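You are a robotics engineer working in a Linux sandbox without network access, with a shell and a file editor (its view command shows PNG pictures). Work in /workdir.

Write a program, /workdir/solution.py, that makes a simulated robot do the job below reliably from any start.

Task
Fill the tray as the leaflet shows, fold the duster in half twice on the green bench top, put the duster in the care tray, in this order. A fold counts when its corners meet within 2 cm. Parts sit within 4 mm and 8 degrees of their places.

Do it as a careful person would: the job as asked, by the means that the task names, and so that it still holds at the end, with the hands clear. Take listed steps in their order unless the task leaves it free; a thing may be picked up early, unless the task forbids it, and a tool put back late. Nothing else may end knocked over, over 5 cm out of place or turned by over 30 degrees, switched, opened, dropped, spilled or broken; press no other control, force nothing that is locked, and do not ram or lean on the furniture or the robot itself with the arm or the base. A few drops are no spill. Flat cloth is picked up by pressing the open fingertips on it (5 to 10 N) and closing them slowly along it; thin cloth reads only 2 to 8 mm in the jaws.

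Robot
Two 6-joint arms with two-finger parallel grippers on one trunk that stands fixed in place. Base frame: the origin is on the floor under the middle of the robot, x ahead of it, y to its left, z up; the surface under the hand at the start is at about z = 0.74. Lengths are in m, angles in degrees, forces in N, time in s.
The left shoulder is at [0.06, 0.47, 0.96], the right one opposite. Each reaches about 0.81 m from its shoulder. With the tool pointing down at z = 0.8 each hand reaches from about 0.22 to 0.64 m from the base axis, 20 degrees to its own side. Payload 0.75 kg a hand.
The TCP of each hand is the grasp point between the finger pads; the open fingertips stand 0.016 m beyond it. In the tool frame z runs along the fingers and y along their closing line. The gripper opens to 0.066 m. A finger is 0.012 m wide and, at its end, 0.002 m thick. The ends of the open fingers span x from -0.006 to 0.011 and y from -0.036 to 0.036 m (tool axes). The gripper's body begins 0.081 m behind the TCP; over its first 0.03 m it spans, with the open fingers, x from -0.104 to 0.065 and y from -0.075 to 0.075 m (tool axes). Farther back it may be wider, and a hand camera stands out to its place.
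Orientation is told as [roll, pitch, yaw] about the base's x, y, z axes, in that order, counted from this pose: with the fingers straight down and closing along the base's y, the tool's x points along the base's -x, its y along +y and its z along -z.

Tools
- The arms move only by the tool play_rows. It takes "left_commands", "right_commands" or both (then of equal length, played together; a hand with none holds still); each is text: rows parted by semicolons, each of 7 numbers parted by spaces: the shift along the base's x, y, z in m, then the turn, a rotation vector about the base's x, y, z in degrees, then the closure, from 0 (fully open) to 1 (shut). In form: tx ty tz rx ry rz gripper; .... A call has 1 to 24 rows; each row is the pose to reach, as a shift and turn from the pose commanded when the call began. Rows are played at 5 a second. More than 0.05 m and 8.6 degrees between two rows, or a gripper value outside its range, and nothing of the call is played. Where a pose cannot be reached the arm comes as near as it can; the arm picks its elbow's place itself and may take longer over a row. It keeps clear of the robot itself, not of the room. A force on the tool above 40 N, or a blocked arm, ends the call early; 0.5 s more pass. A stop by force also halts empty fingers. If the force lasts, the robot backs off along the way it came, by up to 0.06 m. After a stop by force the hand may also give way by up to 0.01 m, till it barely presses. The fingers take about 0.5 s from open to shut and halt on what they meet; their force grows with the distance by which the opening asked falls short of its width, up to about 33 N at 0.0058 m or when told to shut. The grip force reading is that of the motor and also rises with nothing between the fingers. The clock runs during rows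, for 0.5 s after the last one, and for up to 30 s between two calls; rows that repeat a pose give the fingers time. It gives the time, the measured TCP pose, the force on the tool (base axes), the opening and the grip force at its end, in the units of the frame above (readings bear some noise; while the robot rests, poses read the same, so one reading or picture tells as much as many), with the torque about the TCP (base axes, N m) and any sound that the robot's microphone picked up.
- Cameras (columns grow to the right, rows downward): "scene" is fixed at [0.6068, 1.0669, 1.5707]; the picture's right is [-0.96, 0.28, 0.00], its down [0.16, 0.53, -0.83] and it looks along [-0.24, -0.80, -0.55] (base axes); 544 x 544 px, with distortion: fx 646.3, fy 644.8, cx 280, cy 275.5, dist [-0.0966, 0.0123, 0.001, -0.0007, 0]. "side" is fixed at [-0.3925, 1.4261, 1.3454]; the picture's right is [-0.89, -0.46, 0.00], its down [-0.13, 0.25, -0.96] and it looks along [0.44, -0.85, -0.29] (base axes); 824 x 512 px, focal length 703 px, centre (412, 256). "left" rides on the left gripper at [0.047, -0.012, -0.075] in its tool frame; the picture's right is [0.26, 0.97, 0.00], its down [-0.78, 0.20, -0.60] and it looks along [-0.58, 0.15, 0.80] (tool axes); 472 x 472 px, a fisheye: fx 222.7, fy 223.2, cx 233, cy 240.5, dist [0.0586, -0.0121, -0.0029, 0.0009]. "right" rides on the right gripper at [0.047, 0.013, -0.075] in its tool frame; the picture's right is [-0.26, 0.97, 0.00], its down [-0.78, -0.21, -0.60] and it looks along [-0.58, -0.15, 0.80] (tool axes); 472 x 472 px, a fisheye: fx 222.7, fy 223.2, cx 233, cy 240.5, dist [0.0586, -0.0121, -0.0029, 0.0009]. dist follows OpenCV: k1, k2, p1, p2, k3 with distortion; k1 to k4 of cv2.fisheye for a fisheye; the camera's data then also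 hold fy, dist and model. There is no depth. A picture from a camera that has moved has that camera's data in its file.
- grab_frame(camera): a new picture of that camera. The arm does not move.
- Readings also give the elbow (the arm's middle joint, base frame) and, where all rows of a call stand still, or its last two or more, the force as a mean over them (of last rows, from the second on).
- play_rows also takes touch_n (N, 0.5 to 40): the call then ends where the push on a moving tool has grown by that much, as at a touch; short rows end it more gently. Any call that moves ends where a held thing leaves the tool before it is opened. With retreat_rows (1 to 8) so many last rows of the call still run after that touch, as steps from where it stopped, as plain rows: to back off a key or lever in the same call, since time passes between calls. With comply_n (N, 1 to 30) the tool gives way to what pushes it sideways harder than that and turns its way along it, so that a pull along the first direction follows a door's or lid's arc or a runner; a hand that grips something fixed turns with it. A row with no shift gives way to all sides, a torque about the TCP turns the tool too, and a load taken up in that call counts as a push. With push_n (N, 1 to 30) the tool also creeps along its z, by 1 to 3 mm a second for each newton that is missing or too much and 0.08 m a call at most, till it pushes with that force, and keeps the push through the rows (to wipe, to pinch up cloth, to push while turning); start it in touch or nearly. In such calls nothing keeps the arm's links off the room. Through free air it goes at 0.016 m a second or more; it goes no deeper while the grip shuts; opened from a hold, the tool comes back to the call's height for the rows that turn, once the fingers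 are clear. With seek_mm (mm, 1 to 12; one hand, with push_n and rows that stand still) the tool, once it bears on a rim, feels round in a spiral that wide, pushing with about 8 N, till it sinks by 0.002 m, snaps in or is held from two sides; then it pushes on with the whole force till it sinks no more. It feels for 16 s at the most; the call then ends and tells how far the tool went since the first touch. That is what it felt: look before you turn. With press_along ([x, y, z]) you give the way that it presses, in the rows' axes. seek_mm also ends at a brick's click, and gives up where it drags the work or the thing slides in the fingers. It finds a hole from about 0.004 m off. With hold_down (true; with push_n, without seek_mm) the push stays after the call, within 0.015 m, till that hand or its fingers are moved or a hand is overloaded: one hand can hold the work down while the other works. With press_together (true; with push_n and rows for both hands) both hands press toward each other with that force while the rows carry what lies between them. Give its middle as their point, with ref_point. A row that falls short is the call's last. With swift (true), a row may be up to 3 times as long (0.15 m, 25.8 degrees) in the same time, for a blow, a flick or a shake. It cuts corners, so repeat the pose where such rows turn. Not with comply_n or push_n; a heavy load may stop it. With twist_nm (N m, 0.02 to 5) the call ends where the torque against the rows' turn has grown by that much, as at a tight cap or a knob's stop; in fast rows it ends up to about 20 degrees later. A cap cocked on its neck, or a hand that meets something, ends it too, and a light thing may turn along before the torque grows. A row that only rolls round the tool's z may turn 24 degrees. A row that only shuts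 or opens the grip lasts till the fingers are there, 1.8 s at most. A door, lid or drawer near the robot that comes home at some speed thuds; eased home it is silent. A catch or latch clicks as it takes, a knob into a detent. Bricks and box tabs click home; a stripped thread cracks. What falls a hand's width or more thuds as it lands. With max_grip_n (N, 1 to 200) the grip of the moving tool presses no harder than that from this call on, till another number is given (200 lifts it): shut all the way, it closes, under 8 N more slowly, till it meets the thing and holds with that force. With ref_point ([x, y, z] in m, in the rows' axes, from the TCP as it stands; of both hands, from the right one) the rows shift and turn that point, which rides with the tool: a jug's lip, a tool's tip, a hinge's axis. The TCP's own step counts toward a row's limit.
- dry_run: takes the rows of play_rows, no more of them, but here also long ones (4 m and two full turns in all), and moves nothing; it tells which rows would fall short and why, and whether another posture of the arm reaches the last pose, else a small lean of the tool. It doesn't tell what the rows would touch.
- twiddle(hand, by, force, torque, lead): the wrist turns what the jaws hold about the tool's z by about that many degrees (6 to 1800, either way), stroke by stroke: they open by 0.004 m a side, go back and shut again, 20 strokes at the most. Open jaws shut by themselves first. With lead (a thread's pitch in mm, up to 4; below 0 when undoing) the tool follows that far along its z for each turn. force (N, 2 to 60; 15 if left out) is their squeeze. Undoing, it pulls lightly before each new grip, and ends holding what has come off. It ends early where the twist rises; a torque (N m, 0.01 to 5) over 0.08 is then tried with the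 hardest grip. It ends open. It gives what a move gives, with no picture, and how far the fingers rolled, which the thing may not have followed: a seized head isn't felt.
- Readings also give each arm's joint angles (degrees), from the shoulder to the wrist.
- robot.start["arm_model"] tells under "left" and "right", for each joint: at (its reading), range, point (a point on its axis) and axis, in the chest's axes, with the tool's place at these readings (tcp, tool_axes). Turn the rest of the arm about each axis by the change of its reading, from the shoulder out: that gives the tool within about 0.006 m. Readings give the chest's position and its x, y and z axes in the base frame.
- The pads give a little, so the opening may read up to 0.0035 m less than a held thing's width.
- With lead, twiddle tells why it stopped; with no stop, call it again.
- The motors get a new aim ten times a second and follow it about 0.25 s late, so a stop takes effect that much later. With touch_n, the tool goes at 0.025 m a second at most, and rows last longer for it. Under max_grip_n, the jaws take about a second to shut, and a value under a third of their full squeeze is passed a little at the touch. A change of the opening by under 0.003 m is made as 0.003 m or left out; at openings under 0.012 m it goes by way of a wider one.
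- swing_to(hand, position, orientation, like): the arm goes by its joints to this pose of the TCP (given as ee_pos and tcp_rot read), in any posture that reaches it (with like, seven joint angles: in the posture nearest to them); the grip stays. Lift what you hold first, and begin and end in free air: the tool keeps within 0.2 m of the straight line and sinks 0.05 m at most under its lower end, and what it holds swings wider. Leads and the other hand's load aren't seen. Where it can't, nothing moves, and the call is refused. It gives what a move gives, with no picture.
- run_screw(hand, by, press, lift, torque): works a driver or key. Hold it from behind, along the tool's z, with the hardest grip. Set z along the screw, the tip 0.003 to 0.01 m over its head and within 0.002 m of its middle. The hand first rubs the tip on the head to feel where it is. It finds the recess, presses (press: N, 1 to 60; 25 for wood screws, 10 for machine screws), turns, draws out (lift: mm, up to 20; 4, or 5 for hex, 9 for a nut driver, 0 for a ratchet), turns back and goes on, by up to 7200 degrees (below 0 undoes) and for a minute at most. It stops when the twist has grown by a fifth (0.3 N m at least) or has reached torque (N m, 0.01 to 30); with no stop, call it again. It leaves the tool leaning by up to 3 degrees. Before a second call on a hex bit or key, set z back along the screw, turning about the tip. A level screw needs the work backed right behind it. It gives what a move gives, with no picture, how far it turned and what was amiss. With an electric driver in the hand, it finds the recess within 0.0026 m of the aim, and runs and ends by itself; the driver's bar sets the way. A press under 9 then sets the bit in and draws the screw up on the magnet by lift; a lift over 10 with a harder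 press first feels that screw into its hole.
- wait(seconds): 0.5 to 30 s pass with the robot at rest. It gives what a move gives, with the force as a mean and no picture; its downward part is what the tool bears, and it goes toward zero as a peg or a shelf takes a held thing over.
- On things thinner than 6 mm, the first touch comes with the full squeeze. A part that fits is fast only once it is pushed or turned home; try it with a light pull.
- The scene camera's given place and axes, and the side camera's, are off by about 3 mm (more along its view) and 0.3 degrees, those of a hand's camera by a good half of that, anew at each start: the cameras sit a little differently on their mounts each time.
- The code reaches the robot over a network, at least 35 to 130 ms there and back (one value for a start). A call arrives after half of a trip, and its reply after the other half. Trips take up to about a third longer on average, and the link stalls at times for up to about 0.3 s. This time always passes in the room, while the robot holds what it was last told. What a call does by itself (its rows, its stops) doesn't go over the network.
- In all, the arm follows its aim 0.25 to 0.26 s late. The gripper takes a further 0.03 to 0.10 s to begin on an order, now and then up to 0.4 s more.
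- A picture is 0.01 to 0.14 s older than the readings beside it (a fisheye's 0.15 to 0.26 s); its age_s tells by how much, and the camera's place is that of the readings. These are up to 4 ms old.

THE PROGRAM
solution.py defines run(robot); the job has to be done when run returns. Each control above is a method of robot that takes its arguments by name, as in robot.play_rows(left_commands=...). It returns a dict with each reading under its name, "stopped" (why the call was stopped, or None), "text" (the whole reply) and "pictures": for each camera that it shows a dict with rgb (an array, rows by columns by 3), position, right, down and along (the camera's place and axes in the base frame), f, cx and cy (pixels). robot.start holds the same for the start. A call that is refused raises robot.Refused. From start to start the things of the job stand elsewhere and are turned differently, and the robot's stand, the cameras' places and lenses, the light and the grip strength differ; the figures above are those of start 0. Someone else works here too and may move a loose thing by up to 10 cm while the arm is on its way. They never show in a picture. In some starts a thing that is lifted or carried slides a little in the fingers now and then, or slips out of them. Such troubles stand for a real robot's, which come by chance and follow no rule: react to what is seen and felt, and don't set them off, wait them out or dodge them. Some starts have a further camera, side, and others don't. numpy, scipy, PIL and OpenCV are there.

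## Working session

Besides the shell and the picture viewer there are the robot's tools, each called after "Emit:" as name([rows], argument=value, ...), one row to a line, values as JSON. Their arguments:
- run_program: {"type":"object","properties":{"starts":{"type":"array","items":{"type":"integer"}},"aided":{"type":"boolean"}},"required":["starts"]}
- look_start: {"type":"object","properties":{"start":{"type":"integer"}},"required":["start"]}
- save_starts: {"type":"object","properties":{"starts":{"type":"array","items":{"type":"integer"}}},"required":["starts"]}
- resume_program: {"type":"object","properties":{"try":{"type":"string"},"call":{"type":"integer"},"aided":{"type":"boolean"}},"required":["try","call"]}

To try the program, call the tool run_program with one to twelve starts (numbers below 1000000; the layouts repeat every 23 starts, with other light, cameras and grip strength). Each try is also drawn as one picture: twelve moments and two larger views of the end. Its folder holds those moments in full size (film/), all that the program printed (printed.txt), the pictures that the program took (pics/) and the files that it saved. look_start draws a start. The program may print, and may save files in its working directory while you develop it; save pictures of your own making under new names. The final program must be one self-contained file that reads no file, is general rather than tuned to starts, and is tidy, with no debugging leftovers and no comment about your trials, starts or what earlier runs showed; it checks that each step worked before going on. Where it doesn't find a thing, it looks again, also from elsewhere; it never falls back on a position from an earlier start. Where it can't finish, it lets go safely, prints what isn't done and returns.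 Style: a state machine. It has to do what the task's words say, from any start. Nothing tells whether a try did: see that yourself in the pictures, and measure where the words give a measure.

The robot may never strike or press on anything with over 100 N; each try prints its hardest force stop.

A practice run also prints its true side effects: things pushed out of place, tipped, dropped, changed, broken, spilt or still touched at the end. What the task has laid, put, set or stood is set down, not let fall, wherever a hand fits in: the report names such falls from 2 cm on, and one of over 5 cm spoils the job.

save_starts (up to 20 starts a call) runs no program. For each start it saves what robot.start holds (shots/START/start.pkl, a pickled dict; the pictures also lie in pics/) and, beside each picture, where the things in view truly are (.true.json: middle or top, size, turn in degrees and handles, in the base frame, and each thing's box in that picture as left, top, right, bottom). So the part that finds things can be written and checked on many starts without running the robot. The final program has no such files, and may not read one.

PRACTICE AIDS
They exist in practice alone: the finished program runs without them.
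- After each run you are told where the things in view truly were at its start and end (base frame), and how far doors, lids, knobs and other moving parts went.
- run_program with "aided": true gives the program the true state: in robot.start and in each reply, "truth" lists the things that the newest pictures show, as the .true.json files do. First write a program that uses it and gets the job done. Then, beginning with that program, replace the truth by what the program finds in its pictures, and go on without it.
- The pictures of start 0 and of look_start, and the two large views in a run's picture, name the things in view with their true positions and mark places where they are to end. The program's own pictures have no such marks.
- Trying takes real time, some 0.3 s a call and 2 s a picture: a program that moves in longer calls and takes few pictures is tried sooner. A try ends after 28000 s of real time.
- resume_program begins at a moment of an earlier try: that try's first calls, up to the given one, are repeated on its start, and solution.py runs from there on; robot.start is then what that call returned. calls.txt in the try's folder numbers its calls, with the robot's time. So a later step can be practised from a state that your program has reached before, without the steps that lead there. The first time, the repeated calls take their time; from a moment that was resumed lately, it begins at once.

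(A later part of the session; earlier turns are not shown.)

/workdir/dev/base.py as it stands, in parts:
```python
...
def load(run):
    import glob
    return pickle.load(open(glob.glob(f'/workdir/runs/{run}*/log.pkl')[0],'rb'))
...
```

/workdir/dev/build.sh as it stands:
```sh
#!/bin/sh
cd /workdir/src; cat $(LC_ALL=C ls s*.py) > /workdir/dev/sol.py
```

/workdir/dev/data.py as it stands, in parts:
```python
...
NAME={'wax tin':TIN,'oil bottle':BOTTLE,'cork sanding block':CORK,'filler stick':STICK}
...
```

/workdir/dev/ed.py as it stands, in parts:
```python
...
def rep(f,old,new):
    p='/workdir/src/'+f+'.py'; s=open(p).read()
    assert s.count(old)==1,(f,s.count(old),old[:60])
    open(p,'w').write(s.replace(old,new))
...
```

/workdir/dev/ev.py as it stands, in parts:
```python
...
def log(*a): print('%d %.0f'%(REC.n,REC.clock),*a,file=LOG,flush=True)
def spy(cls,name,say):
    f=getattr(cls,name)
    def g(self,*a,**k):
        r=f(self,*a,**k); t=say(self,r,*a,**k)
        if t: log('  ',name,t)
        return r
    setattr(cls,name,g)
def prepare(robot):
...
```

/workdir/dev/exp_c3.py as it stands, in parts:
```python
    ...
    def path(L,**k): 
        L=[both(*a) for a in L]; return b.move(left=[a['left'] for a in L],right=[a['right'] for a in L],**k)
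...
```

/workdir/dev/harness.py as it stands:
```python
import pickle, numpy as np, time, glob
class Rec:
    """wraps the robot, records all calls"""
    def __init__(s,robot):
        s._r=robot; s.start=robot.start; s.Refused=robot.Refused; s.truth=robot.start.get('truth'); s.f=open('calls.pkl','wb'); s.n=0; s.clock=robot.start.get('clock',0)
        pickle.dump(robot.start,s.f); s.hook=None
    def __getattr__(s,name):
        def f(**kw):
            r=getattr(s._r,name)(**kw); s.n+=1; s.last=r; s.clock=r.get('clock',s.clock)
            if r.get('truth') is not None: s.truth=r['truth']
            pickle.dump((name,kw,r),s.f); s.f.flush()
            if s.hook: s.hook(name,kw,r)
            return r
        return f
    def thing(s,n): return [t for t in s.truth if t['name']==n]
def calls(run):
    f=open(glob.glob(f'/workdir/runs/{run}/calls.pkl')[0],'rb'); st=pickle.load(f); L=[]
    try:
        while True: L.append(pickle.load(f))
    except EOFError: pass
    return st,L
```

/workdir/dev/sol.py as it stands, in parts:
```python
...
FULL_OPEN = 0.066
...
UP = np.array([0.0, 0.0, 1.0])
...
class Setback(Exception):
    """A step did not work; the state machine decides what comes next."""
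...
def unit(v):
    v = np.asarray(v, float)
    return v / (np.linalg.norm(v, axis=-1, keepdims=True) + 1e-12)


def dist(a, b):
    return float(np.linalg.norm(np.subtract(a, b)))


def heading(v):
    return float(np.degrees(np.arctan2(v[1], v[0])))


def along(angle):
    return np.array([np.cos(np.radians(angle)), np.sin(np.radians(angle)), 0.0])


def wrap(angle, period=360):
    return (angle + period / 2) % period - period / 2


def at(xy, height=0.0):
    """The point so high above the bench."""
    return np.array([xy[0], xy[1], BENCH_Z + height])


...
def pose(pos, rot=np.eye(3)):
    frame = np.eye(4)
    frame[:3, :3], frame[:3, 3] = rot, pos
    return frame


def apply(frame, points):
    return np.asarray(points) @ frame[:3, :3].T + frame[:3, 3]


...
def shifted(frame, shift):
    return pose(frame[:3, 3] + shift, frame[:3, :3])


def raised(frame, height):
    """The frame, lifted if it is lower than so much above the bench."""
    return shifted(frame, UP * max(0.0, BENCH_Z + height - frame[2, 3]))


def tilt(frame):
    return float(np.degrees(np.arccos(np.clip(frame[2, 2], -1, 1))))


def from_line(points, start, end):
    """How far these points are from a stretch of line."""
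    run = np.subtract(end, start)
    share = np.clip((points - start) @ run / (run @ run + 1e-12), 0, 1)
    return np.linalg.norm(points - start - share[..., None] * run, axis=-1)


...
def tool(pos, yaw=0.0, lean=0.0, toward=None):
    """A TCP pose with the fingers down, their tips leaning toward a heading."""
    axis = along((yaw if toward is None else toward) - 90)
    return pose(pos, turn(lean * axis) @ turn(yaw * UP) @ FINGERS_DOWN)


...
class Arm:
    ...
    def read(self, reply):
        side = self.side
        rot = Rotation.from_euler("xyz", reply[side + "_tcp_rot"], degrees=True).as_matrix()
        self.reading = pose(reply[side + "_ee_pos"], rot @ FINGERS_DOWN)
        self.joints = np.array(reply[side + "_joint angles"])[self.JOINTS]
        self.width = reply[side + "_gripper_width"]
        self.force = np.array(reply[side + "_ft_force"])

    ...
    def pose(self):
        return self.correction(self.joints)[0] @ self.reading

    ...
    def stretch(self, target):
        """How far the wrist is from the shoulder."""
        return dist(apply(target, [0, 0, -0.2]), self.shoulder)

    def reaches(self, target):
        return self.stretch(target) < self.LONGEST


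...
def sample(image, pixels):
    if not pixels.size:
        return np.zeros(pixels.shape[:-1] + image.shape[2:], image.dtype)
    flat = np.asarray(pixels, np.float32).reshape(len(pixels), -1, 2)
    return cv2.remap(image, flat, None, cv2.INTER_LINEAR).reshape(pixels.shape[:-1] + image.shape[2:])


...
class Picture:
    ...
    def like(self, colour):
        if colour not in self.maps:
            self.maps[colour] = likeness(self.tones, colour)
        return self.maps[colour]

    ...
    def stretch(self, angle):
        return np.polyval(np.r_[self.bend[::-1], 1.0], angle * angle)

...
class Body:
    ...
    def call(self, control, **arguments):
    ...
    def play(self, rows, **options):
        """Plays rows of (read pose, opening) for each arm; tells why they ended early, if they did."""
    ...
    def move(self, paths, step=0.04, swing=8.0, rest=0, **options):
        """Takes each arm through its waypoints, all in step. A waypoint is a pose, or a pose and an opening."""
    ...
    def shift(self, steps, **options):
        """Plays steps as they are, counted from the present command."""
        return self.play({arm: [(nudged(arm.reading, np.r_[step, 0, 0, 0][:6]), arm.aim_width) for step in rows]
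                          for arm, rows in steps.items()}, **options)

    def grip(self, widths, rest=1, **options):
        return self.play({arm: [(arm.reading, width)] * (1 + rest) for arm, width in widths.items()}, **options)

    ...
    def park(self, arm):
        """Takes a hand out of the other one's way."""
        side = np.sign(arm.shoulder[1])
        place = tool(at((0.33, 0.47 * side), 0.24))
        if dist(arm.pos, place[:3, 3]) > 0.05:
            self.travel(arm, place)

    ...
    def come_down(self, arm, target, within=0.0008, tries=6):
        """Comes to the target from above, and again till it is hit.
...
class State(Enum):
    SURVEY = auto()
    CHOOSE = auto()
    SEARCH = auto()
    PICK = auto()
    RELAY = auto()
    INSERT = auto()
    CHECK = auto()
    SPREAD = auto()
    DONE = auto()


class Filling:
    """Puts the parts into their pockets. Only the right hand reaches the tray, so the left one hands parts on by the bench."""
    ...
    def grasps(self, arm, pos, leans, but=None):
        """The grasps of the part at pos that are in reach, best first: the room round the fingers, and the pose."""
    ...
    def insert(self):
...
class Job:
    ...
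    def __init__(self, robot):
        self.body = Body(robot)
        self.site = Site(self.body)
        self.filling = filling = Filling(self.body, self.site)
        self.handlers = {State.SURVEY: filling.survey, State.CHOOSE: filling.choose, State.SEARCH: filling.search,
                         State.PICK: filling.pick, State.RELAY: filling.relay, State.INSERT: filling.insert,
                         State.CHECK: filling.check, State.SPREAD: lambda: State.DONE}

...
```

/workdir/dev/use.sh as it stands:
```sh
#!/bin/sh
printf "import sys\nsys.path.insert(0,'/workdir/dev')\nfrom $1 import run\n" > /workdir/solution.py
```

```bash
cd /workdir; dev/build.sh; cp dev/sol.py solution.py; cat dev/base.py dev/data.py dev/sh.py dev/replay.py; ls runs
```

```text
import numpy as np, cv2, pickle, time
from scipy.spatial.transform import Rotation as Rot
np.set_printoptions(precision=4,suppress=True,linewidth=200)
DOWN=np.diag([-1.,1,-1])
def rv(v): return Rot.from_rotvec(v,degrees=True).as_matrix()
def from_rpy(a): return Rot.from_euler('xyz',a,degrees=True).as_matrix()@DOWN
def to_rpy(R): return Rot.from_matrix(R@DOWN).as_euler('xyz',degrees=True)
def logR(R): return Rot.from_matrix(R).as_rotvec(degrees=True)
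def tool(yaw=0,lean=0,lean_dir=0):
    d=np.radians(lean_dir)
    return rv(lean*np.array([np.sin(d),-np.cos(d),0]))@rv([0,0,yaw])@DOWN
class Cam:
    def __init__(s,p):
        s.rgb=p.get('rgb'); s.pos=np.array(p['position'],float)
        R=np.array([p['right'],p['down'],p['along']],float).T
        u,_,vt=np.linalg.svd(R); s.R=u@vt
        s.f=np.array([p['f'],p.get('fy',p['f'])]); s.c=np.array([p['cx'],p['cy']])
        s.dist=np.array(p.get('dist',np.zeros(5)),float); s.fish=p.get('model')=='fisheye'
    def project(s,P):
        q=(np.asarray(P,float)-s.pos)@s.R
        return s.pix(q)
    def pix(s,q):
        x,y,z=q[...,0],q[...,1],q[...,2]; k=s.dist
        if s.fish:
            r=np.hypot(x,y)+1e-12; t=np.arctan2(r,z); t2=t*t
            g=t*(1+t2*(k[0]+t2*(k[1]+t2*(k[2]+t2*k[3]))))/r
            return np.stack([x*g,y*g],-1)*s.f+s.c
        x=x/z;y=y/z;r2=x*x+y*y;g=1+r2*(k[0]+r2*(k[1]+r2*k[4]))
        return np.stack([x*g+2*k[2]*x*y+k[3]*(r2+2*x*x),y*g+k[2]*(r2+2*y*y)+2*k[3]*x*y],-1)*s.f+s.c
    def dirs(s,uv):
        uv=np.asarray(uv,float); m=(uv-s.c)/s.f; k=s.dist
        if s.fish:
            d=np.linalg.norm(m,axis=-1)+1e-12; t=d.copy()
            for _ in range(8):
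                t2=t*t; t=d/(1+t2*(k[0]+t2*(k[1]+t2*(k[2]+t2*k[3]))))
            return np.concatenate([m*(np.sin(t)/d)[...,None],np.cos(t)[...,None]],-1)
        n=cv2.undistortPoints(m.reshape(-1,1,2),np.eye(3),k).reshape(m.shape)
        q=np.concatenate([n,np.ones(n.shape[:-1]+(1,))],-1)
        return q/np.linalg.norm(q,axis=-1,keepdims=True)
    def rays(s,uv): return s.dirs(uv)@s.R.T
    def ground(s,uv,z):
        d=s.rays(uv); return s.pos+d*((z-s.pos[2])/d[...,2])[...,None]
    def top(s,x0,x1,y0,y1,z=0.74,res=0.001,img=None):
        # image up = +x, left = +y
        X,Y=np.meshgrid(np.arange(x1,x0,-res),np.arange(y1,y0,-res),indexing='ij')
        uv=s.project(np.stack([X,Y,np.full_like(X,z)],-1)).astype(np.float32)
        return cv2.remap(s.rgb if img is None else img,uv[...,0],uv[...,1],cv2.INTER_CUBIC)
class Bot:
    def __init__(s,robot):
        s.r=robot; s.st=dict(robot.start); s.grip={'left':0.,'right':0.}; s.log=[]; s.truth=robot.start.get('truth')
        for h in s.grip:
            s.grip[h]=0. if s.st[h+'_gripper_width']>0.06 else 1.
    def call(s,name,**kw):
        r=getattr(s.r,name)(**kw)
        s.st.update({k:v for k,v in r.items() if k not in('pictures',)})
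        if 'truth' in r: s.truth=r['truth']
        s.log.append((name,kw,r))
        return r
    def save(s,n='log.pkl'): pickle.dump((s.r.start,s.log),open(n,'wb'))
    def pos(s,h): return np.array(s.st[h+'_ee_pos'])
    def rot(s,h): return from_rpy(s.st[h+'_tcp_rot'])
    def width(s,h): return s.st[h+'_gripper_width']
    def force(s,h): return np.array(s.st[h+'_ft_force'])
    def thing(s,n): return [t for t in s.truth if t['name']==n]
    def shot(s,c):
        r=s.call('grab_frame',camera=c); p=r['pictures'][c]
        r['readings']={k:v for k,v in s.st.items() if k not in ('pictures','truth','text')}
        return Cam(p)
    def move(s,step=0.04,turn=8,hold=0,rel=False,**kw):
        """left/right: list of (pos,R,grip); None keeps."""
        paths={h:kw.pop(h) for h in ('left','right') if h in kw}
        n=len(next(iter(paths.values())))
        cur={h:(s.pos(h),s.rot(h),s.grip[h]) for h in paths}; org=dict(cur)
        rows={h:[] for h in paths}
        for i in range(n):
            nxt={h:tuple(c if v is None else v for c,v in zip(cur[h],tuple(paths[h][i])+(None,)*3)) for h in paths}
            k=max(max(np.linalg.norm(np.array(nxt[h][0])-cur[h][0])/step,np.linalg.norm(logR(nxt[h][1]@cur[h][1].T))/turn) for h in paths)
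            k=max(1,int(np.ceil(k)))
            for h in paths:
                a,b=cur[h],nxt[h]; w=logR(b[1]@a[1].T)
                for j in range(1,k+1):
                    t=j/k; rows[h].append((a[0]+t*(np.array(b[0])-a[0]),rv(t*w)@a[1],a[2]+t*(b[2]-a[2])))
                cur[h]=(np.array(b[0],float),b[1],b[2])
        for h in paths: rows[h]+=[rows[h][-1]]*hold
        N=len(rows[h])
        for i in range(0,N,24):
            cmd={}
            for h in paths:
                ch=rows[h][i:i+24]
                cmd[h+'_commands']=';'.join(' '.join(f'{x:.5f}' for x in [*(p-org[h][0]),*logR(R@org[h][1].T),min(1,max(0,g))]) for p,R,g in ch)
                org[h]=ch[-1]; s.grip[h]=ch[-1][2]
            r=s.call('play_rows',**cmd,**kw)
            short=[k+': '+str(v) for k,v in r.items() if 'out of reach' in k]
            if short: print('   SHORT',short[0][:6],short[0][60:170])
            if r['stopped'] or short: break
        return r
    def go(s,h,p=None,R=None,g=None,**kw): return s.move(**{h:[(p,R,g)]},**kw)
    def by(s,h,d,**kw): return s.go(h,s.pos(h)+d,**kw)
def load(run):
    import glob
    return pickle.load(open(glob.glob(f'/workdir/runs/{run}*/log.pkl')[0],'rb'))
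def mont(ims,cols):
    h=max(i.shape[0] for i in ims);w=max(i.shape[1] for i in ims)
    rows=(len(ims)+cols-1)//cols
    M=np.zeros((rows*h,cols*w,3),np.uint8)
    for i,im in enumerate(ims):
        if im.ndim==2: im=np.dstack([im]*3)
        M[(i//cols)*h:(i//cols)*h+im.shape[0],(i%cols)*w:(i%cols)*w+im.shape[1]]=im
    return M
def wr(im,n='a'): cv2.imwrite(f'/workdir/dev/{n}.png',np.ascontiguousarray(im[...,::-1]) if im.ndim==3 else im)
SH={'left':np.array([0.06,0.47,0.96]),'right':np.array([0.06,-0.47,0.96])}
def reach_tool(h,p,yaw,lim=0.585):
    p=np.array(p,float); az=np.degrees(np.arctan2(*(p-SH[h])[1::-1]))
    for lean in range(0,80):
        R=tool(yaw,lean,az)
        if np.linalg.norm(p-0.2*R[:,2]-SH[h])<lim: break
    return R
def azim(h,p): return np.degrees(np.arctan2(p[1]-SH[h][1],p[0]-SH[h][0]))
from sol import *
from harness import *
import base
NAME={'wax tin':TIN,'oil bottle':BOTTLE,'cork sanding block':CORK,'filler stick':STICK}
def pictures(run,theta=True,shift=False):
    st,L=base.load(run) if run.startswith('004') else calls(run)
    arms={h:Arm(h,st) for h in('left','right')}
    for h,a in arms.items():
        s=Picture(st['pictures'][h],a).camera_shift()
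        if shift and s is not None: a.camera_shift=s
    if theta:
        th=pickle.load(open('/workdir/dev/theta.pkl','rb'))
        for h,a in arms.items(): a.errors=th.get((tuple(st['left_ee_pos']),h),a.errors)
    for i,(n,k,r) in enumerate(L):
        if 'left_ee_pos' in r:
            for a in arms.values(): a.read(r)
        if n=='grab_frame' and k['camera'] in arms:
            p=Picture(r['pictures'][k['camera']],arms[k['camera']]); p.truth=r.get('truth'); p.i=i; yield p
def true_parts(p):
    return [(NAME[t['name']],pose(np.array(t['centre'])-UP*NAME[t['name']].height/2)) for t in p.truth if t['name'] in NAME and t['tilt']<2]
def true_tray(p):
    for t in p.truth:
        if t['name']=='care tray' and 'centre' in t and t['tilt']<1 and t['centre'][2]<0.757: return pose(at(t['centre']),turn(UP*(t['yaw']+90)))
def draw(p,fits,k=2,gamma=0.8):
    im=cv2.resize(np.uint8(255*(p.rgb/255)**gamma),None,fx=k,fy=k,interpolation=cv2.INTER_CUBIC)
    for f in fits:
        e=f.shape.edges(apply(inverse(f.frame),p.pos)).moved(f.frame); e=e.only(p.sees(e.points))
        if not len(e.points): continue
        t,n,ok=p.match(e,2,p.open); u=p.pixels(e.points); ok&=abs(((t-u)*n).sum(1))<1
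        for x,o in zip(u,ok): cv2.circle(im,tuple(np.int32((x*k+(k-1)/2)*8)),5+k,(255,0,0) if o else (0,0,255),-1,cv2.LINE_AA,3)
    return im
def crop(p,f,S=300):
    c=apply(f.frame,UP*f.shape.height/2); u=p.pixels(c); h=int(max(f.shape.radius,f.shape.height/2)*1.35/dist(c,p.pos)*230); k=max(2,int(S/2/h))
    im=np.pad(draw(p,[f],k),((h*k,h*k),(h*k,h*k),(0,0))); x,y=np.clip(np.int32(u*k),0,471*k); im=cv2.resize(im[y:y+2*h*k,x:x+2*h*k],(S,S),interpolation=cv2.INTER_AREA)
    cv2.putText(im,f'{p.i} {f.share:.2f} {f.found}',(2,14),0,0.5,(255,0,255),2); return im
import json
def start_pics(n):
    st=pickle.load(open(f'/workdir/shots/{n}/start.pkl','rb'))
    for h in('left','right'):
        a=Arm(h,st); s=Picture(st['pictures'][h],a).camera_shift()
        if s is not None: a.camera_shift=s
        p=Picture(st['pictures'][h],a); p.i=n; p.truth=json.load(open(f'/workdir/shots/{n}/pics/000_{h}.true.json'))['things']; yield p
"""sh.py cols run:i,j,k ... -> a.png from calls.pkl (my call numbers)"""
import sys,cv2,numpy as np,os
from harness import calls
from base import mont
cols=int(sys.argv[1]); S=1600//cols; ims=[]
for a in sys.argv[2:]:
    run,idx=a.split(':'); run=run if '_' in run else run.replace('s','_start'); L=None
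    for i in eval('['+idx+']'):
        for j in ([i] if isinstance(i,int) else i):
            f=f'/workdir/runs/{run}/v/{j}.jpg'
            if os.path.exists(f): im=cv2.imread(f)
            else:
                L=L or calls(run)[1]
                if j>len(L) or L[j-1][0]!='grab_frame': continue
                im=list(L[j-1][2]['pictures'].values())[0]['rgb'][...,::-1]
            k=S/max(im.shape[:2]); im=cv2.resize(np.ascontiguousarray(im),None,fx=k,fy=k,interpolation=cv2.INTER_AREA if k<1 else cv2.INTER_CUBIC)
            cv2.putText(im,f'{run[4:]}:{j}',(3,16),0,0.55,(0,0,255),2); ims.append(im)
cv2.imwrite('/workdir/dev/a.png',mont(ims,cols))
"""feeds a recorded run's pictures to a Site, with the load / filled state the run had"""
from data import *
import copy
class Stop(Exception): pass
class Replay:
    class Refused(Exception): pass
    def __init__(s,run): s.start,s.L=calls(run); s.n=0
    def __getattr__(s,name):
        def f(**kw):
            if s.n>=len(s.L) or s.L[s.n][0]!=name: raise Stop
            s.n+=1; return s.L[s.n-1][2]
        return f
def looks(run):
    """(picture, info) for each look of a replay"""
    r=Replay(run); job=Job(r); out=[]; site=job.site; f=site.look
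    def look(arm,**k):
        p,seen=f(arm,**k); p.i=r.n; p.run=run; p.truth=r.L[r.n-1][2].get('truth'); p.maps={}
        p.load=site.load and site.load.arm is arm and (site.load.part.name,site.load.frame.copy()); p.filled=site.filled
        p.tray=site.tray and site.tray.frame.copy(); p.tray_seen=site.tray_seen; p.parts=[(m.shape.name,m.frame.copy()) for m in site.parts]; p.seen=[(m.shape.name,m.frame.copy()) for m in seen]
        q=copy.copy(p); q.arm=copy.copy(arm); q.rgb=np.uint8(q.rgb); q.tones=None; out.append(q)
        return p,seen
    site.look=look
    try: job.run()
    except Stop: pass
    return out
def wake(q):
    p=copy.copy(q); p.arm=copy.copy(q.arm); p.rgb=np.float32(q.rgb); p.tones=p.colour_tones(); p.maps={}; p.open=p.clear.copy(); return p
BY={p.name:p for p in PARTS}
if __name__=='__main__':
    import sys
    for run in sys.argv[1:]:
        o=looks(run); pickle.dump(o,open(f'/tmp/{run}.pkl','wb')); print(run,len(o))
003_start0
004_start0
004_start10
004_start3
005_start0
005_start6
006_start0
006_start14
006_start3
006_start6
007_start0
007_start14
007_start3
008_start0
009_start0
009_start10
009_start3
010_start0
010_start10
010_start3
011_start0
011_start1
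011_start10
011_start11
012_start10
012_start11
012_start12
012_start15
012_start16
012_start2
012_start20
012_start3
012_start4
012_start5
012_start7
012_start9
```

Emit:
run_program(starts=[1])

```text
start 1: the program ran to its end; ended at 454 s after 286 calls; force stops 0; side effects: none; picture: runs/013_start1/film.png
truly, at the start (base frame, m): wax tin middle [0.414, 0.282, 0.755], turned -114.0 degrees; oil bottle middle [0.363, 0.443, 0.782], turned -55.0 degrees; cork sanding block middle [0.503, 0.485, 0.757], turned -30.0 degrees; filler stick middle [0.333, 0.108, 0.766], turned -157.0 degrees; filler stick middle [0.389, 0.151, 0.766], turned -7.0 degrees; duster middle [0.577, 0.214, 0.761], its own corners [[0.538, 0.324, 0.742], [0.554, 0.225, 0.741], [0.692, 0.144, 0.742], [0.52, 0.237, 0.756]], 20% lying open; green bench top top [0.658, 0.0, 0.74], turned -90.0 degrees; care tray top [0.441, -0.325, 0.744], turned -90.0 degrees
truly, at the end (base frame, m): wax tin middle [0.583, -0.252, 0.759], turned 116.0 degrees; oil bottle middle [0.583, -0.314, 0.786], turned -167.0 degrees; cork sanding block middle [0.584, -0.369, 0.761], turned -101.0 degrees; filler stick middle [0.603, -0.417, 0.77], turned 106.0 degrees; filler stick middle [0.564, -0.417, 0.77], turned -79.0 degrees; duster middle [0.577, 0.214, 0.761], its own corners [[0.538, 0.324, 0.742], [0.554, 0.225, 0.741], [0.692, 0.144, 0.742], [0.52, 0.237, 0.756]], 20% lying open; green bench top top [0.658, 0.0, 0.74], turned -90.0 degrees; care tray top [0.438, -0.327, 0.744], turned -90.0 degrees; care tray middle [0.475, -0.327, 0.755], turned -90.0 degrees; leaflet middle [0.822, -0.202, 0.873], turned -71.0 degrees
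```

View /workdir/runs/013_start1/film.png

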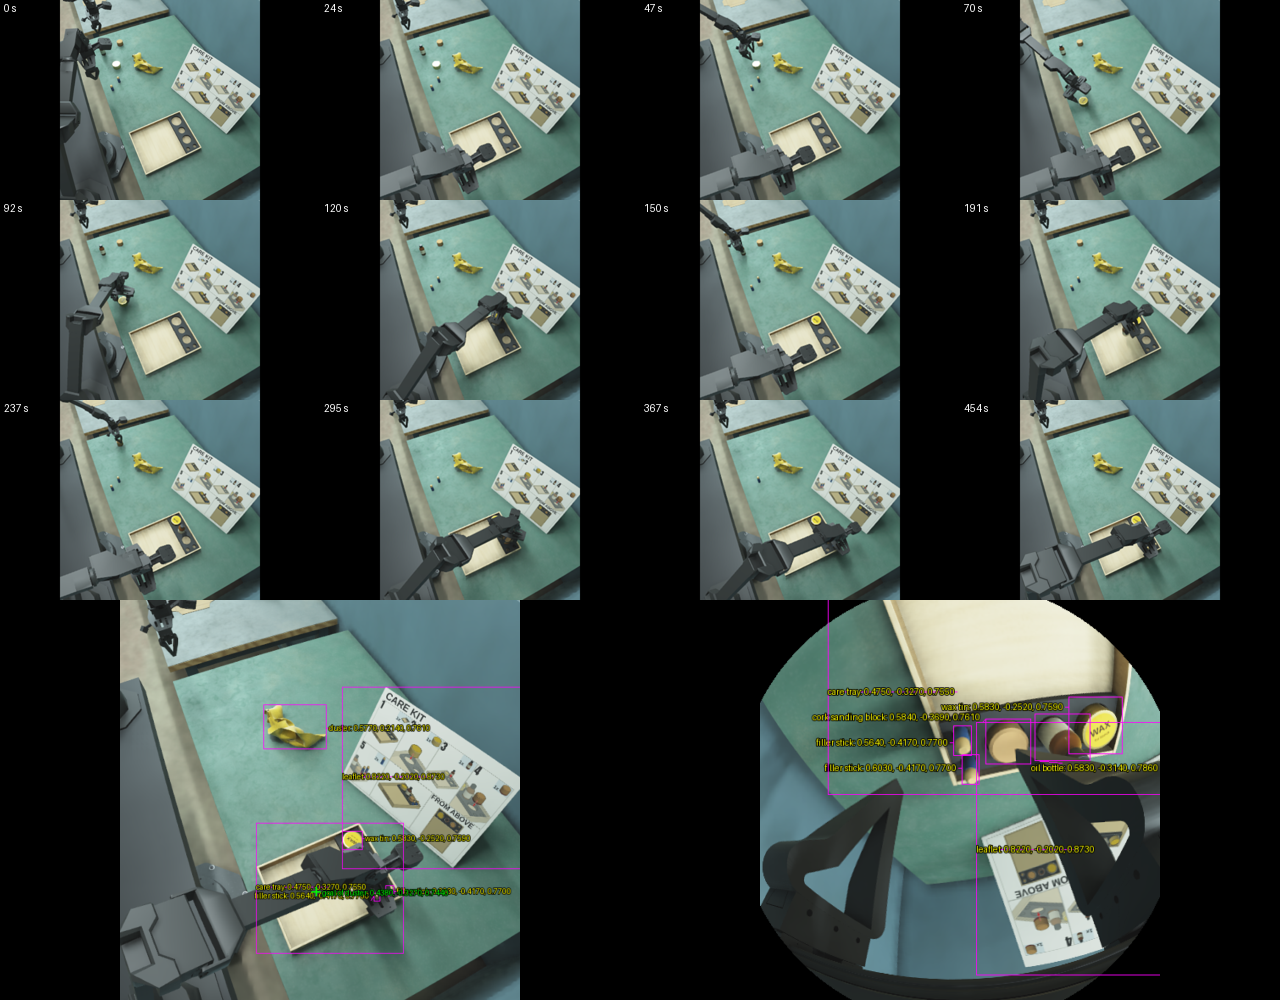

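```bash
cd /workdir; cat dev/exp_c3.py; cat runs/007_start0/printed.txt | head -80; python3 -c "
import json
for n in range(23):
    try: T=json.load(open(f'shots/{n}/pics/000_scene.true.json'))['things']
    except Exception as e: print(n,e); continue
    d=[t for t in T if t['name']=='duster']
    print(n,d and d[0]['own_corners'],[ (t['name'][:4],t.get('centre') or t.get('top'),t.get('yaw')) for t in T if t['name'] in('leaflet',)])
"
```

```text
from cl import *
def run(robot):
  b=CB(robot)
  try:
    y=0.0;W=0.122
    def both(x,z,w=W,lean=0): return dict(left=([x,y+w,z],reach_tool('left',[x,y+w,z],0)),right=([x,y-w,z],reach_tool('right',[x,y-w,z],0)))
    def path(L,**k): 
        L=[both(*a) for a in L]; return b.move(left=[a['left'] for a in L],right=[a['right'] for a in L],**k)
    path([(0.25,1.08)],hold=6); path([(0.25,1.08)],hold=2)
    path([(0.25,1.04),(0.32,0.93),(0.42,0.83),(0.56,0.775)],step=0.03,hold=2); b.dus('laid')
    b.letgo(('left','right')); c=b.view('flat')
    far=np.argsort(-c[:,0])[:2]; far=far[np.argsort(-c[far,1])]; near=np.argsort(c[:,0])[:2]; near=near[np.argsort(-c[near,1])]
    m=c.mean(0); spec={};tg={}
    for h,i,j in zip(('left','right'),near,far):
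        u=unit((m-c[i])[:2]); spec[h]=(c[i,:2]+0.021*u,90); tg[h]=c[j,:2]+0.021*unit((m-c[j])[:2])
    T=b.pinch(spec)
    W={h:[] for h in T}
    for t in np.linspace(0,1,13)[1:]:
        for h in T:
            p=P3(T[h][0][:2]*(1-t)+tg[h]*t,0.77+0.10*np.sin(np.pi*t)); yaw=to_rpy(T[h][1])[2]
            W[h].append((p,reach_tool(h,p,yaw)))
    b.move(**W,step=0.02,hold=2); b.dus('fold1 held'); b.shot('left')
    b.letgo(('left','right')); c=b.view('fold1')
    A=(c[near[0]]+c[far[0]])[:2]/2; B=(c[near[1]]+c[far[1]])[:2]/2; u=unit(B-A); v=np.array([u[1],-u[0]]); v*=-np.sign(v[0])
    p=B-0.02*u+0.07*v; q=A+0.02*u+0.07*v
    b.go('left',[0.3,0.45,1.0],tool(0))
    T=b.pinch({'right':(p,ang(u))}); yaw=to_rpy(T['right'][1])[2]
    W=[]
    for t in np.linspace(0,1,13)[1:]:
        x=P3(p*(1-t)+q*t,0.772+0.10*np.sin(np.pi*t)); W.append((x,reach_tool('right',x,yaw)))
    b.move(right=W,step=0.02,hold=2); b.dus('fold2 held'); b.shot('right')
    b.letgo(('right',)); c=b.view('fold2')
  finally: b.save()
   pinched l [0.5668 0.2909 0.7548] [-2.8  0.1  6.5] 0.0032 
94 kite (385 286 771) (364 101 741) (366 -57 741) (490 40 745) 0.41 0.772
   pinched r [0.4762 0.0531 0.7586] [-3.4 -4.   8.4] 0.0018 
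110 both (384 287 771) (370 102 741) (371 -65 741) (476 55 750) 0.4 0.772
116 hang (411 128 1093) (417 123 821) (402 -147 857) (424 -85 1098) 0.21 1.103
   h l [0.4217 0.1279 1.0969] [-3.3  2.3 -3.4] 0.0016 
   h r [ 0.4222 -0.0865  1.1082] [-2.6 -2.4 -2.1] 0.0016 
117 hang (410 143 1095) (415 144 821) (389 -128 833) (423 -101 1080) 0.16 1.096
   h l [0.4207 0.142  1.0987] [-1.6  1.9 -1. ] 0.0014 
   h r [ 0.4215 -0.102   1.0902] [2.2 3.5 1. ] 0.0016 
123 laid (277 145 773) (550 109 741) (487 -175 741) (284 -107 772) 0.82 0.78
128 flat (272 171 745) (550 109 741) (487 -175 741) (213 -96 743) 0.97 0.753
   pinched l [0.283  0.152  0.7548] [-1.5  1.1  7.4] 0.0018 
   pinched r [ 0.2299 -0.0856  0.7829] [ 0.  -0.2  0.6] 0.035 
154 fold1 held (531 94 769) (586 111 741) (457 -154 741) (297 66 747) 0.61 0.777
161 fold1 (562 132 744) (586 111 741) (457 -154 741) (297 66 747) 0.62 0.768
   pinched l [0.521  0.152  0.7548] [-0.6  0.5  6. ] 0.0 
181 fold2 held (565 141 742) (591 119 741) (461 -146 741) (301 73 747) 0.62 0.768
186 fold2 (565 141 742) (591 119 741) (461 -146 741) (301 73 747) 0.62 0.768
0 [[0.561, 0.305, 0.745], [0.565, 0.2, 0.741], [0.689, 0.135, 0.741], [0.544, 0.22, 0.779]] [('leaf', [0.753, -0.193, 0.873], -91.0)]
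1 [[0.538, 0.324, 0.742], [0.554, 0.225, 0.741], [0.692, 0.144, 0.742], [0.52, 0.237, 0.756]] []
2 [[0.537, 0.364, 0.743], [0.53, 0.267, 0.744], [0.646, 0.152, 0.741], [0.54, 0.263, 0.787]] []
3 [[0.521, 0.317, 0.741], [0.547, 0.227, 0.74], [0.617, 0.09, 0.741], [0.493, 0.219, 0.773]] []
4 [[0.529, 0.348, 0.741], [0.541, 0.251, 0.74], [0.626, 0.129, 0.741], [0.491, 0.247, 0.762]] []
5 [[0.481, 0.305, 0.747], [0.525, 0.213, 0.741], [0.676, 0.129, 0.741], [0.496, 0.192, 0.764]] []
6 [[0.524, 0.363, 0.741], [0.524, 0.259, 0.746], [0.654, 0.138, 0.741], [0.562, 0.267, 0.788]] [('leaf', [0.76, -0.155, 0.873], -90.0)]
7 [[0.491, 0.359, 0.741], [0.506, 0.265, 0.741], [0.615, 0.162, 0.741], [0.488, 0.264, 0.786]] []
8 [[0.522, 0.37, 0.744], [0.528, 0.261, 0.741], [0.632, 0.158, 0.741], [0.54, 0.262, 0.786]] []
9 [[0.455, 0.065, 0.741], [0.479, -0.041, 0.741], [0.611, -0.126, 0.741], [0.416, -0.08, 0.741]] []
10 [[0.486, 0.175, 0.741], [0.495, 0.079, 0.741], [0.598, -0.04, 0.741], [0.467, 0.081, 0.766]] []
11 [[0.492, 0.323, 0.741], [0.494, 0.214, 0.746], [0.65, 0.129, 0.741], [0.475, 0.22, 0.76]] []
12 [[0.529, 0.342, 0.741], [0.517, 0.245, 0.741], [0.643, 0.135, 0.741], [0.479, 0.232, 0.769]] [('leaf', [0.751, -0.102, 0.873], -93.0)]
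13 [[0.552, 0.359, 0.742], [0.55, 0.266, 0.741], [0.66, 0.135, 0.741], [0.498, 0.244, 0.741]] []
14 [[0.496, 0.287, 0.741], [0.536, 0.191, 0.741], [0.633, 0.1, 0.741], [0.482, 0.167, 0.767]] []
15 [[0.481, 0.313, 0.741], [0.519, 0.204, 0.741], [0.578, 0.071, 0.741], [0.415, 0.213, 0.741]] []
16 [[0.609, 0.411, 0.741], [0.626, 0.295, 0.741], [0.717, 0.174, 0.741], [0.576, 0.278, 0.741]] []
17 [[0.507, 0.359, 0.745], [0.53, 0.246, 0.743], [0.667, 0.183, 0.741], [0.595, 0.274, 0.741]] []
18 [[0.494, 0.418, 0.744], [0.522, 0.317, 0.741], [0.634, 0.192, 0.741], [0.489, 0.293, 0.784]] []
19 [[0.532, 0.376, 0.741], [0.542, 0.276, 0.74], [0.655, 0.18, 0.741], [0.523, 0.307, 0.782]] []
20 [[0.56, 0.367, 0.741], [0.597, 0.27, 0.741], [0.678, 0.169, 0.741], [0.547, 0.278, 0.778]] []
21 [[0.524, 0.346, 0.741], [0.565, 0.245, 0.743], [0.688, 0.166, 0.741], [0.503, 0.217, 0.741]] []
22 [[0.518, 0.328, 0.742], [0.524, 0.227, 0.74], [0.595, 0.097, 0.741], [0.488, 0.251, 0.766]] []
```

```bash
cd /workdir; cat > src/s3b_outline.py <<'EOF'


# ---------------------------------------------------------------- the duster as it lies

SIDE = 0.288                      # the duster's side


class Tip:
    """A point of the outline that may be one of the duster's corners."""

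    def __init__(self, ring, index):
        around = np.roll(ring, -index, axis=0)
        self.pos = at(around[0])
        self.angles = [wrap(heading(around[-n] - around[0]) - heading(around[n] - around[0]) - 180) + 180 for n in (6, 12, 25)]
        self.inward = heading(unit(around[15] - around[0]) + unit(around[-15] - around[0]))
        self.bent = sum(from_line(side, side[0], side[-1]).max() for side in (around[3:30], around[-30:-3]))
        near, middle, _ = self.angles
        self.odds = np.exp(-(max(near - 105, 0) / 25) ** 2 - (max(middle - 97, 0) / 20) ** 2) / (1 + (self.bent / 0.012) ** 2)


class Outline:
    """The duster's outline on the bench, put together from pictures."""

    STEP, FIRST = 0.002, np.array([0.14, -0.7])
    GRID = np.stack(np.meshgrid(np.arange(0.14, 0.82, STEP), np.arange(-0.7, 0.66, STEP), [BENCH_Z + 0.001]), axis=-1)[:, :, 0]

    def __init__(self, pictures):
        votes, weights = np.zeros(self.GRID.shape[:2]), np.full(self.GRID.shape[:2], 1e-9)
        for picture in pictures:
            pixels = picture.pixels(self.GRID)
            cloth = picture.like(COLOUR["cloth"])
            other = np.maximum(picture.like(COLOUR["bench"]), picture.like(COLOUR["wood"]))
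            weight = sample(picture.open, pixels) * (0.3 / np.linalg.norm(self.GRID - picture.pos, axis=2)) ** 6
            votes, weights = votes + weight * sample(cloth - np.maximum(other, 0.25), pixels), weights + weight
        self.known = weights > 0.01
        mask = np.uint8((votes > 0) & self.known)
        contours, _ = cv2.findContours(cv2.morphologyEx(mask, cv2.MORPH_CLOSE, np.ones((3, 3))), cv2.RETR_EXTERNAL, cv2.CHAIN_APPROX_NONE)
        contour = max(contours, key=cv2.contourArea, default=np.zeros((1, 1, 2), np.int32))
        self.area = cv2.contourArea(contour) * self.STEP ** 2
        self.found = self.area > 0.006
        if not self.found:
            return
        self.mask = cv2.drawContours(0 * mask, [contour], 0, 1, -1)
        self.middle = at(self.GRID[self.mask > 0].mean(axis=0))
        self.unseen = self.GRID[(cv2.dilate(self.mask, np.ones((5, 5))) > 0) & ~self.known]
        points = contour[:, 0] if cv2.contourArea(contour, True) > 0 else contour[::-1, 0]
        points = sum(np.roll(points, n, axis=0) for n in (-1, 0, 1)) / 3 * self.STEP + self.FIRST
        run = np.cumsum(np.linalg.norm(points - np.roll(points, 1, axis=0), axis=1))
        self.ring = np.stack([np.interp(np.arange(0, run[-1], self.STEP), run, c, period=run[-1]) for c in points.T], axis=1)

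    def covers(self, point):
        column, row = np.round((np.asarray(point[:2]) - self.FIRST) / self.STEP).astype(int)
        return bool(self.mask[row, column])

    def tips(self):
        ahead, behind = (np.roll(self.ring, n, axis=0) - self.ring for n in (-8, 8))
        sharp = (unit(ahead) * unit(behind)).sum(axis=1) - 2 * (ahead[:, 0] * behind[:, 1] < ahead[:, 1] * behind[:, 0])
        peak = sharp >= np.max([np.roll(sharp, n) for n in range(-10, 11)], axis=0)
        return [Tip(self.ring, i) for i in np.flatnonzero(peak & (sharp > -0.87))]

    def quad(self):
        """Four corners that span the outline, anticlockwise, and how far the outline strays from their sides."""
        corners = cv2.boxPoints(cv2.minAreaRect(self.ring.astype(np.float32))).astype(float)
        corners = corners[np.argsort([heading(c - self.middle[:2]) for c in corners])]
        for _ in range(3):
            away = np.array([from_line(self.ring, a, b) for a, b in zip(corners, np.roll(corners, -1, axis=0))])
            lines = []
            for i in range(4):
                own = self.ring[away.argmin(axis=0) == i]
                if len(own) < 10:
                    return np.array([at(c) for c in corners]), 1.0
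                dx, dy, x, y = cv2.fitLine(own.astype(np.float32), cv2.DIST_L1, 0, 1e-4, 1e-3)[:, 0]
                lines.append(np.cross([x, y, 1], [x + dx, y + dy, 1]))
            meets = np.cross(np.roll(lines, 1, axis=0), lines)
            corners = meets[:, :2] / (meets[:, 2:] + 1e-12)
        return np.array([at(c) for c in corners]), float(away.min(axis=0).max())
EOF
cat > src/s5_cloth.py <<'EOF'


class Folding:
    """Spreads the duster, folds it and puts it into the tray."""

    def __init__(self, body, site):
        self.body, self.site = body, site
        self.outline = None
        self.grasps = {}          # the tip that each hand is to take
        self.rounds = 0
        self.random = np.random.default_rng(0)

    @property
    def place(self):
        """The middle of the spot where the duster is spread."""
        site = self.site
        y = max(0.0, apply(site.tray.frame, np.array([[1, 1, 0], [-1, 1, 0]]) * np.r_[TRAY.HALF, 0])[:, 1].max() + SIDE / 2 + 0.04)
        edge = site.edge.pos[0] + (y - site.edge.pos[1]) * site.edge.frame[0, 1] if site.edge else 0.27
        return at((edge + 0.035 + SIDE / 2, y))

    def leaning(self, arm, pos, yaw):
        """The TCP at pos, leaning away from the shoulder as far as the reach asks."""
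        poses = (tool(pos, yaw, lean, arm.azimuth(pos)) for lean in range(0, 90, 2))
        return next((hand for hand in poses if arm.stretch(hand) < arm.LONGEST - 0.005), tool(pos, yaw, 80, arm.azimuth(pos)))

    def level(self, arm, pos, closing):
        """A pose over pos with both fingertips on the bench and the closing line near a heading; None if out of reach."""
        azimuth = arm.azimuth(pos)
        side = wrap(closing - 90 - azimuth, 180)
        for share in (1, 0.8, 0.6, 0.4, 0.2, 0):
            for lean in range(0, int(25 + 20 * (1 - share * abs(side) / 90)), 2):
                hand = tool(pos, azimuth + share * side, lean)
                hand = shifted(hand, -TIP * hand[:3, 2])
                if arm.reaches(hand) and arm.reaches(shifted(hand, UP * 0.06)):
                    return hand
        return None

    def view(self, arm, spot, distance, yaw):
        """A pose from which the hand's camera has the spot in the middle of its free view."""
        for lean in range(0, 60, 3):
            hand = tool(spot, yaw, lean, arm.azimuth(spot)) @ pose([-0.047, 0, 0.075 - distance])
            if arm.reaches(hand):
                break
        return hand

    def look(self, spot):
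        """Looks the duster over from above with both hands, till its whole outline is known."""
        body, pictures = self.body, []
        for attempt in range(4):
            turned = (0, 0, 30, -30)[attempt]
            middle = at((np.clip(spot[0], 0.3, 0.6), np.clip(spot[1], -0.3, 0.3)))
            body.go({arm: [raised(arm.pose, 0.12), (self.view(arm, middle + [0, 0.13 * side, 0], 0.38, turned), FULL_OPEN)]
                     for arm, side in zip(body.arms, (1, -1))}, rest=2)
            pictures += [body.picture(arm) for arm in body.arms]
            self.outline = outline = Outline(pictures)
            if outline.found and not len(outline.unseen):
                break
            spot = (outline.middle + outline.unseen.mean(axis=0)) / 2 if outline.found else at((0.45, 0.25 * (-1) ** attempt))
        if not outline.found:
            raise Setback("the duster was not found")
        return outline

    def pinch(self, arm, hand, opening):
        """Presses the open fingertips on the cloth and closes them along it."""
        body = self.body
        body.go({arm: [(shifted(hand, UP * 0.04), opening), shifted(hand, UP * 0.028)]}, step=0.02, rest=1)
        body.come_down(arm, shifted(hand, UP * 0.014), within=0.002, tries=3)
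        body.shift({arm: [-UP * depth for depth in np.arange(0.005, 0.04, 0.005)]}, touch_n=4)
        for _ in range(3):
            if not body.play({arm: [(arm.reading, width) for width in np.r_[np.linspace(arm.width, 0, 9)[1:], 0]]}, push_n=6):
                break
        body.shift({arm: [UP * 0.01, UP * 0.02, UP * 0.028]})
        if not self.holds(arm):
            raise Setback("the fingers did not catch the duster")

    @staticmethod
    def holds(arm):
        return 0.0005 < arm.width < 0.02

    def carry(self, paths, **options):
        self.body.go(paths, rest=1, **options)
        if not all(self.holds(arm) for arm in paths):
            raise Setback("the duster slipped out of the fingers")

    def release(self, arms, opening=0.03):
        body = self.body
        body.grip({arm: opening for arm in arms}, rest=2)
        body.shift({arm: [UP * h for h in np.arange(0.015, 0.11, 0.015)] for arm in arms})

    def tip_grasp(self, arm, tip):
        return self.level(arm, tip.pos + 0.017 * along(tip.inward), tip.inward)

    def spread(self):
        """Looks how the duster lies and chooses the next step to get it flat."""
        body, site = self.body, self.site
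        self.rounds += 1
        seen = site.CELLS[site.yellow]
        outline = self.look(self.outline.middle if self.outline and self.outline.found else np.median(seen, axis=0) if len(seen) else self.place)
        corners, stray = outline.quad()
        sides = np.linalg.norm(corners - np.roll(corners, 1, axis=0), axis=1)
        if stray < 0.016 and np.abs(sides - SIDE).max() < 0.016:
            if dist(outline.middle, self.place) < 0.04 and abs(wrap(heading(corners[1] - corners[0]), 90)) < 12:
                return State.FOLD
        tips = [tip for tip in outline.tips() if tip.pos[0] > self.place[0] - SIDE / 2 - 0.025]
        hands = {(arm, tip): self.tip_grasp(arm, tip) for arm in body.arms for tip in tips}
        worth = {key: (key[1].odds + 0.05) * self.random.uniform(0.7, 1) * (1 - (180 - tilt(hand)) / 100)
                 for key, hand in hands.items() if hand is not None}
        pairs = [(worth[body.left, a] * worth[body.right, b] * np.interp(dist(a.pos, b.pos) / SIDE, [0.6, 0.9, 1.03, 1.08], [0.3, 1, 1, 0], 0), a, b)
                 for a in tips for b in tips if (body.left, a) in worth and (body.right, b) in worth and a.pos[1] > b.pos[1] - 0.03]
        score, a, b = max(pairs, key=lambda pair: pair[0], default=(0, None, None))
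        if score > 0.02 and outline.area > 0.3 * SIDE ** 2:
            self.grasps = {body.left: hands[body.left, a], body.right: hands[body.right, b]}
            return State.HANG
        if not worth:
            raise Setback("the duster is out of reach")
        arm, tip = max(worth, key=worth.get)
        self.grasps = {arm: hands[arm, tip]}
        return State.DRAG

    def take(self):
        body = self.body
        for arm in body.arms:
            if arm not in self.grasps:
                body.park(arm)
        body.go({arm: [raised(arm.pose, 0.12), (shifted(hand, UP * 0.07), 0.04)] for arm, hand in self.grasps.items()}, rest=1)
        for arm, hand in self.grasps.items():
            self.pinch(arm, hand, 0.04)

    def drag(self):
        """Lets the duster hang from one tip and draws it out along the bench."""
        self.take()
        (arm, hand), = self.grasps.items()
        side, place, yaw = np.sign(arm.shoulder[1]), self.place, heading(hand[:3, 1]) - 90
        course = [(-0.13, 0.43), (-0.13, 0.43), (-0.13, 0.39), (-0.06, 0.24), (0.06, 0.1), (0.2, 0.035)]
        spots = [arm.pos + UP * 0.2] + [at((place[0] - 0.03, place[1] + side * y), height) for y, height in course]
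        self.carry({arm: [self.leaning(arm, spot, yaw if i == 0 else arm.azimuth(spot)) for i, spot in enumerate(spots)]}, step=0.03)
        self.release([arm])
        self.outline.middle = place
        return State.SPREAD

    def hang(self):
        """Lets the duster hang between both hands and lays it out away from the robot."""
        body, place = self.body, self.place
        self.take()
        across = body.left.pos - body.right.pos
        start, span, turned = (body.left.pos + body.right.pos) / 2, dist(across[:2], 0), 90 - heading(across)
        yaws = {arm: heading(arm.pose[:3, 1]) - 90 for arm in body.arms}
        last = {arm: np.clip(wrap(yaws[arm] + turned), *bounds) for arm, bounds in zip(body.arms, ((-100, 30), (-30, 100)))}

        def both(course):
            return {arm: [self.leaning(arm, middle + side * width / 2 * along(90 - turned * (1 - share)), yaws[arm] + share * (last[arm] - yaws[arm]))
                          for middle, width, share in course] for arm, side in zip(body.arms, (1, -1))}

        near = place[0] - SIDE / 2
        top = at((near - 0.01, place[1]), 0.34)
        self.carry(both([(start + UP * 0.12, span, 0)] + [(at(start, 0.26) * (1 - s) + top * s, span, s) for s in (0.25, 0.5, 0.75, 1)]), step=0.03)
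        body.move(both([(top, SIDE - 0.035, 1)]), step=0.005, touch_n=6)
        span = dist(body.left.pos, body.right.pos)
        course = [(-0.01, 0.3), (0.06, 0.19), (0.16, 0.09), (SIDE - 0.02, 0.035)]
        self.carry(both([(at((near + x, place[1]), height), span, 1) for x, height in course]), step=0.03)
        self.release(body.arms)
        self.outline.middle = place
        return State.SPREAD
EOF
python3 - <<'EOF'
import sys; sys.path.insert(0,'dev')
from ed import *
print(open('dev/ed.py').read())
EOF
```

```text
"""rep(file, old, new): exact, unique replacement in src"""
def rep(f,old,new):
    p='/workdir/src/'+f+'.py'; s=open(p).read()
    assert s.count(old)==1,(f,s.count(old),old[:60])
    open(p,'w').write(s.replace(old,new))
def between(f,a,b,new):
    p='/workdir/src/'+f+'.py'; s=open(p).read()
    assert s.count(a)==1,(f,s.count(a),a[:60]); i=s.index(a); j=s.index(b,i+1) if b else len(s)
    open(p,'w').write(s[:i]+new+s[j:])
```

```bash
cd /workdir; python3 - <<'EOF'
import sys; sys.path.insert(0,'dev')
from ed import *
rep('s4_parts',"    SPREAD = auto()\n","    SPREAD = auto()\n    DRAG = auto()\n    HANG = auto()\n    FOLD = auto()\n")
rep('s9_main',"State.SPREAD: lambda: State.DONE}","State.SPREAD: folding.spread, State.DRAG: folding.drag,\n                         State.HANG: folding.hang, State.FOLD: lambda: State.DONE}")
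rep('s9_main',"        self.handlers","        self.folding = folding = Folding(self.body, self.site)\n        self.handlers")
EOF
dev/build.sh
cat > dev/cx.py <<'EOF'
"""cloth experiments: survey, parts cleared away with the truth"""
import ev, traceback
from ev import *
from data import NAME
def corners():
    d=ev.REC.thing('duster'); return np.array(d[0]['own_corners']) if d else None
def dus(tag,job=None,cam=None):
    if cam: job.body.call('grab_frame',camera=cam)
    d=ev.REC.thing('duster')
    log('  TRUE',tag,d and (' '.join('(%d %d %d)'%tuple(x) for x in corners()*1000),d[0]['lies_open'],d[0]['top_z']))
def clear(job):
    b=job.body; job.body.call('grab_frame',camera='scene')
    T=[t for t in ev.REC.start['truth']+ev.REC.truth if t['name'] in NAME]; P=[]
    for t in T:
        if all(dist(t['centre'],u['centre'])>0.01 for u in P): P.append(t)
    for k,t in enumerate(sorted(P,key=lambda t:-t['foot_top_z'][1])):
        p=at(t['centre'],NAME[t['name']].grip-0.005); arm=b.left if p[1]>-0.03 else b.right; b.park(b.other(arm)); s=np.sign(arm.shoulder[1])
        h=job.folding.leaning(arm,p,arm.azimuth(p))
        b.move({arm:[raised(arm.pose,0.14),(raised(h,0.13),FULL_OPEN),h]},step=0.049,rest=1); b.grip({arm:0})
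        b.move({arm:[raised(h,0.15),tool([0.3+0.05*k,0.75*s,0.88]),tool([0.3+0.05*k,0.75*s,0.8])]},step=0.049); b.grip({arm:FULL_OPEN},rest=0)
    job.site.parts=[]
def begin(robot):
    job=prepare(robot); job.handlers[State.SURVEY](); clear(job); log('place',job.folding.place*1000)
    def say(s,o,*a):
        c,st=o.quad(); dus('look')
        return 'area %.2f stray %.0f quad %s'%(o.area/SIDE**2,st*1000,(c[:,:2]*1000).ravel())
    spy(Folding,'look',say)
    spy(Folding,'pinch',lambda s,r,arm,*a,**k:'%s %.1f'%(arm.side,arm.width*1000))
    spy(Folding,'spread',lambda s,r:' '.join('%s%s'%(a.side,h[:2,3]*1000) for a,h in s.grasps.items()))
    return job
def flatten(job,n=14):
    state=State.SPREAD
    for _ in range(n):
        try: state=job.handlers[state]()
        except Setback as e:
            job.folding.release(job.body.arms); state=State.SPREAD
        if state is State.FOLD: return True
def crumple(job):
    f=job.folding; b=job.body; r=f.random; o=f.outline
    for _ in range(200):
        p=at(o.middle[:2]+r.uniform(-0.12,0.12,2)); h=f.level(b.left,p,r.uniform(0,180))
        if o.covers(p) and h is not None: break
    f.grasps={b.left:h}
    try:
        f.take(); q=at((r.uniform(0.38,0.5),r.uniform(0.0,0.25)))
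        b.move({b.left:[f.leaning(b.left,x,0) for x in (p+UP*0.3,q+UP*0.33,q+UP*0.12)]})
    except Setback: pass
    f.release([b.left]); o.middle=q
def run(robot):
    job=begin(robot); job.folding.random=np.random.default_rng(int(abs(robot.start['left_ee_pos'][0])*1e4))
    for k in range(2):
        log('FLAT',flatten(job))
        if k==0: crumple(job)
EOF
dev/use.sh cx; cd dev; python3 -c "import cx"
```

```text
(no output)
```

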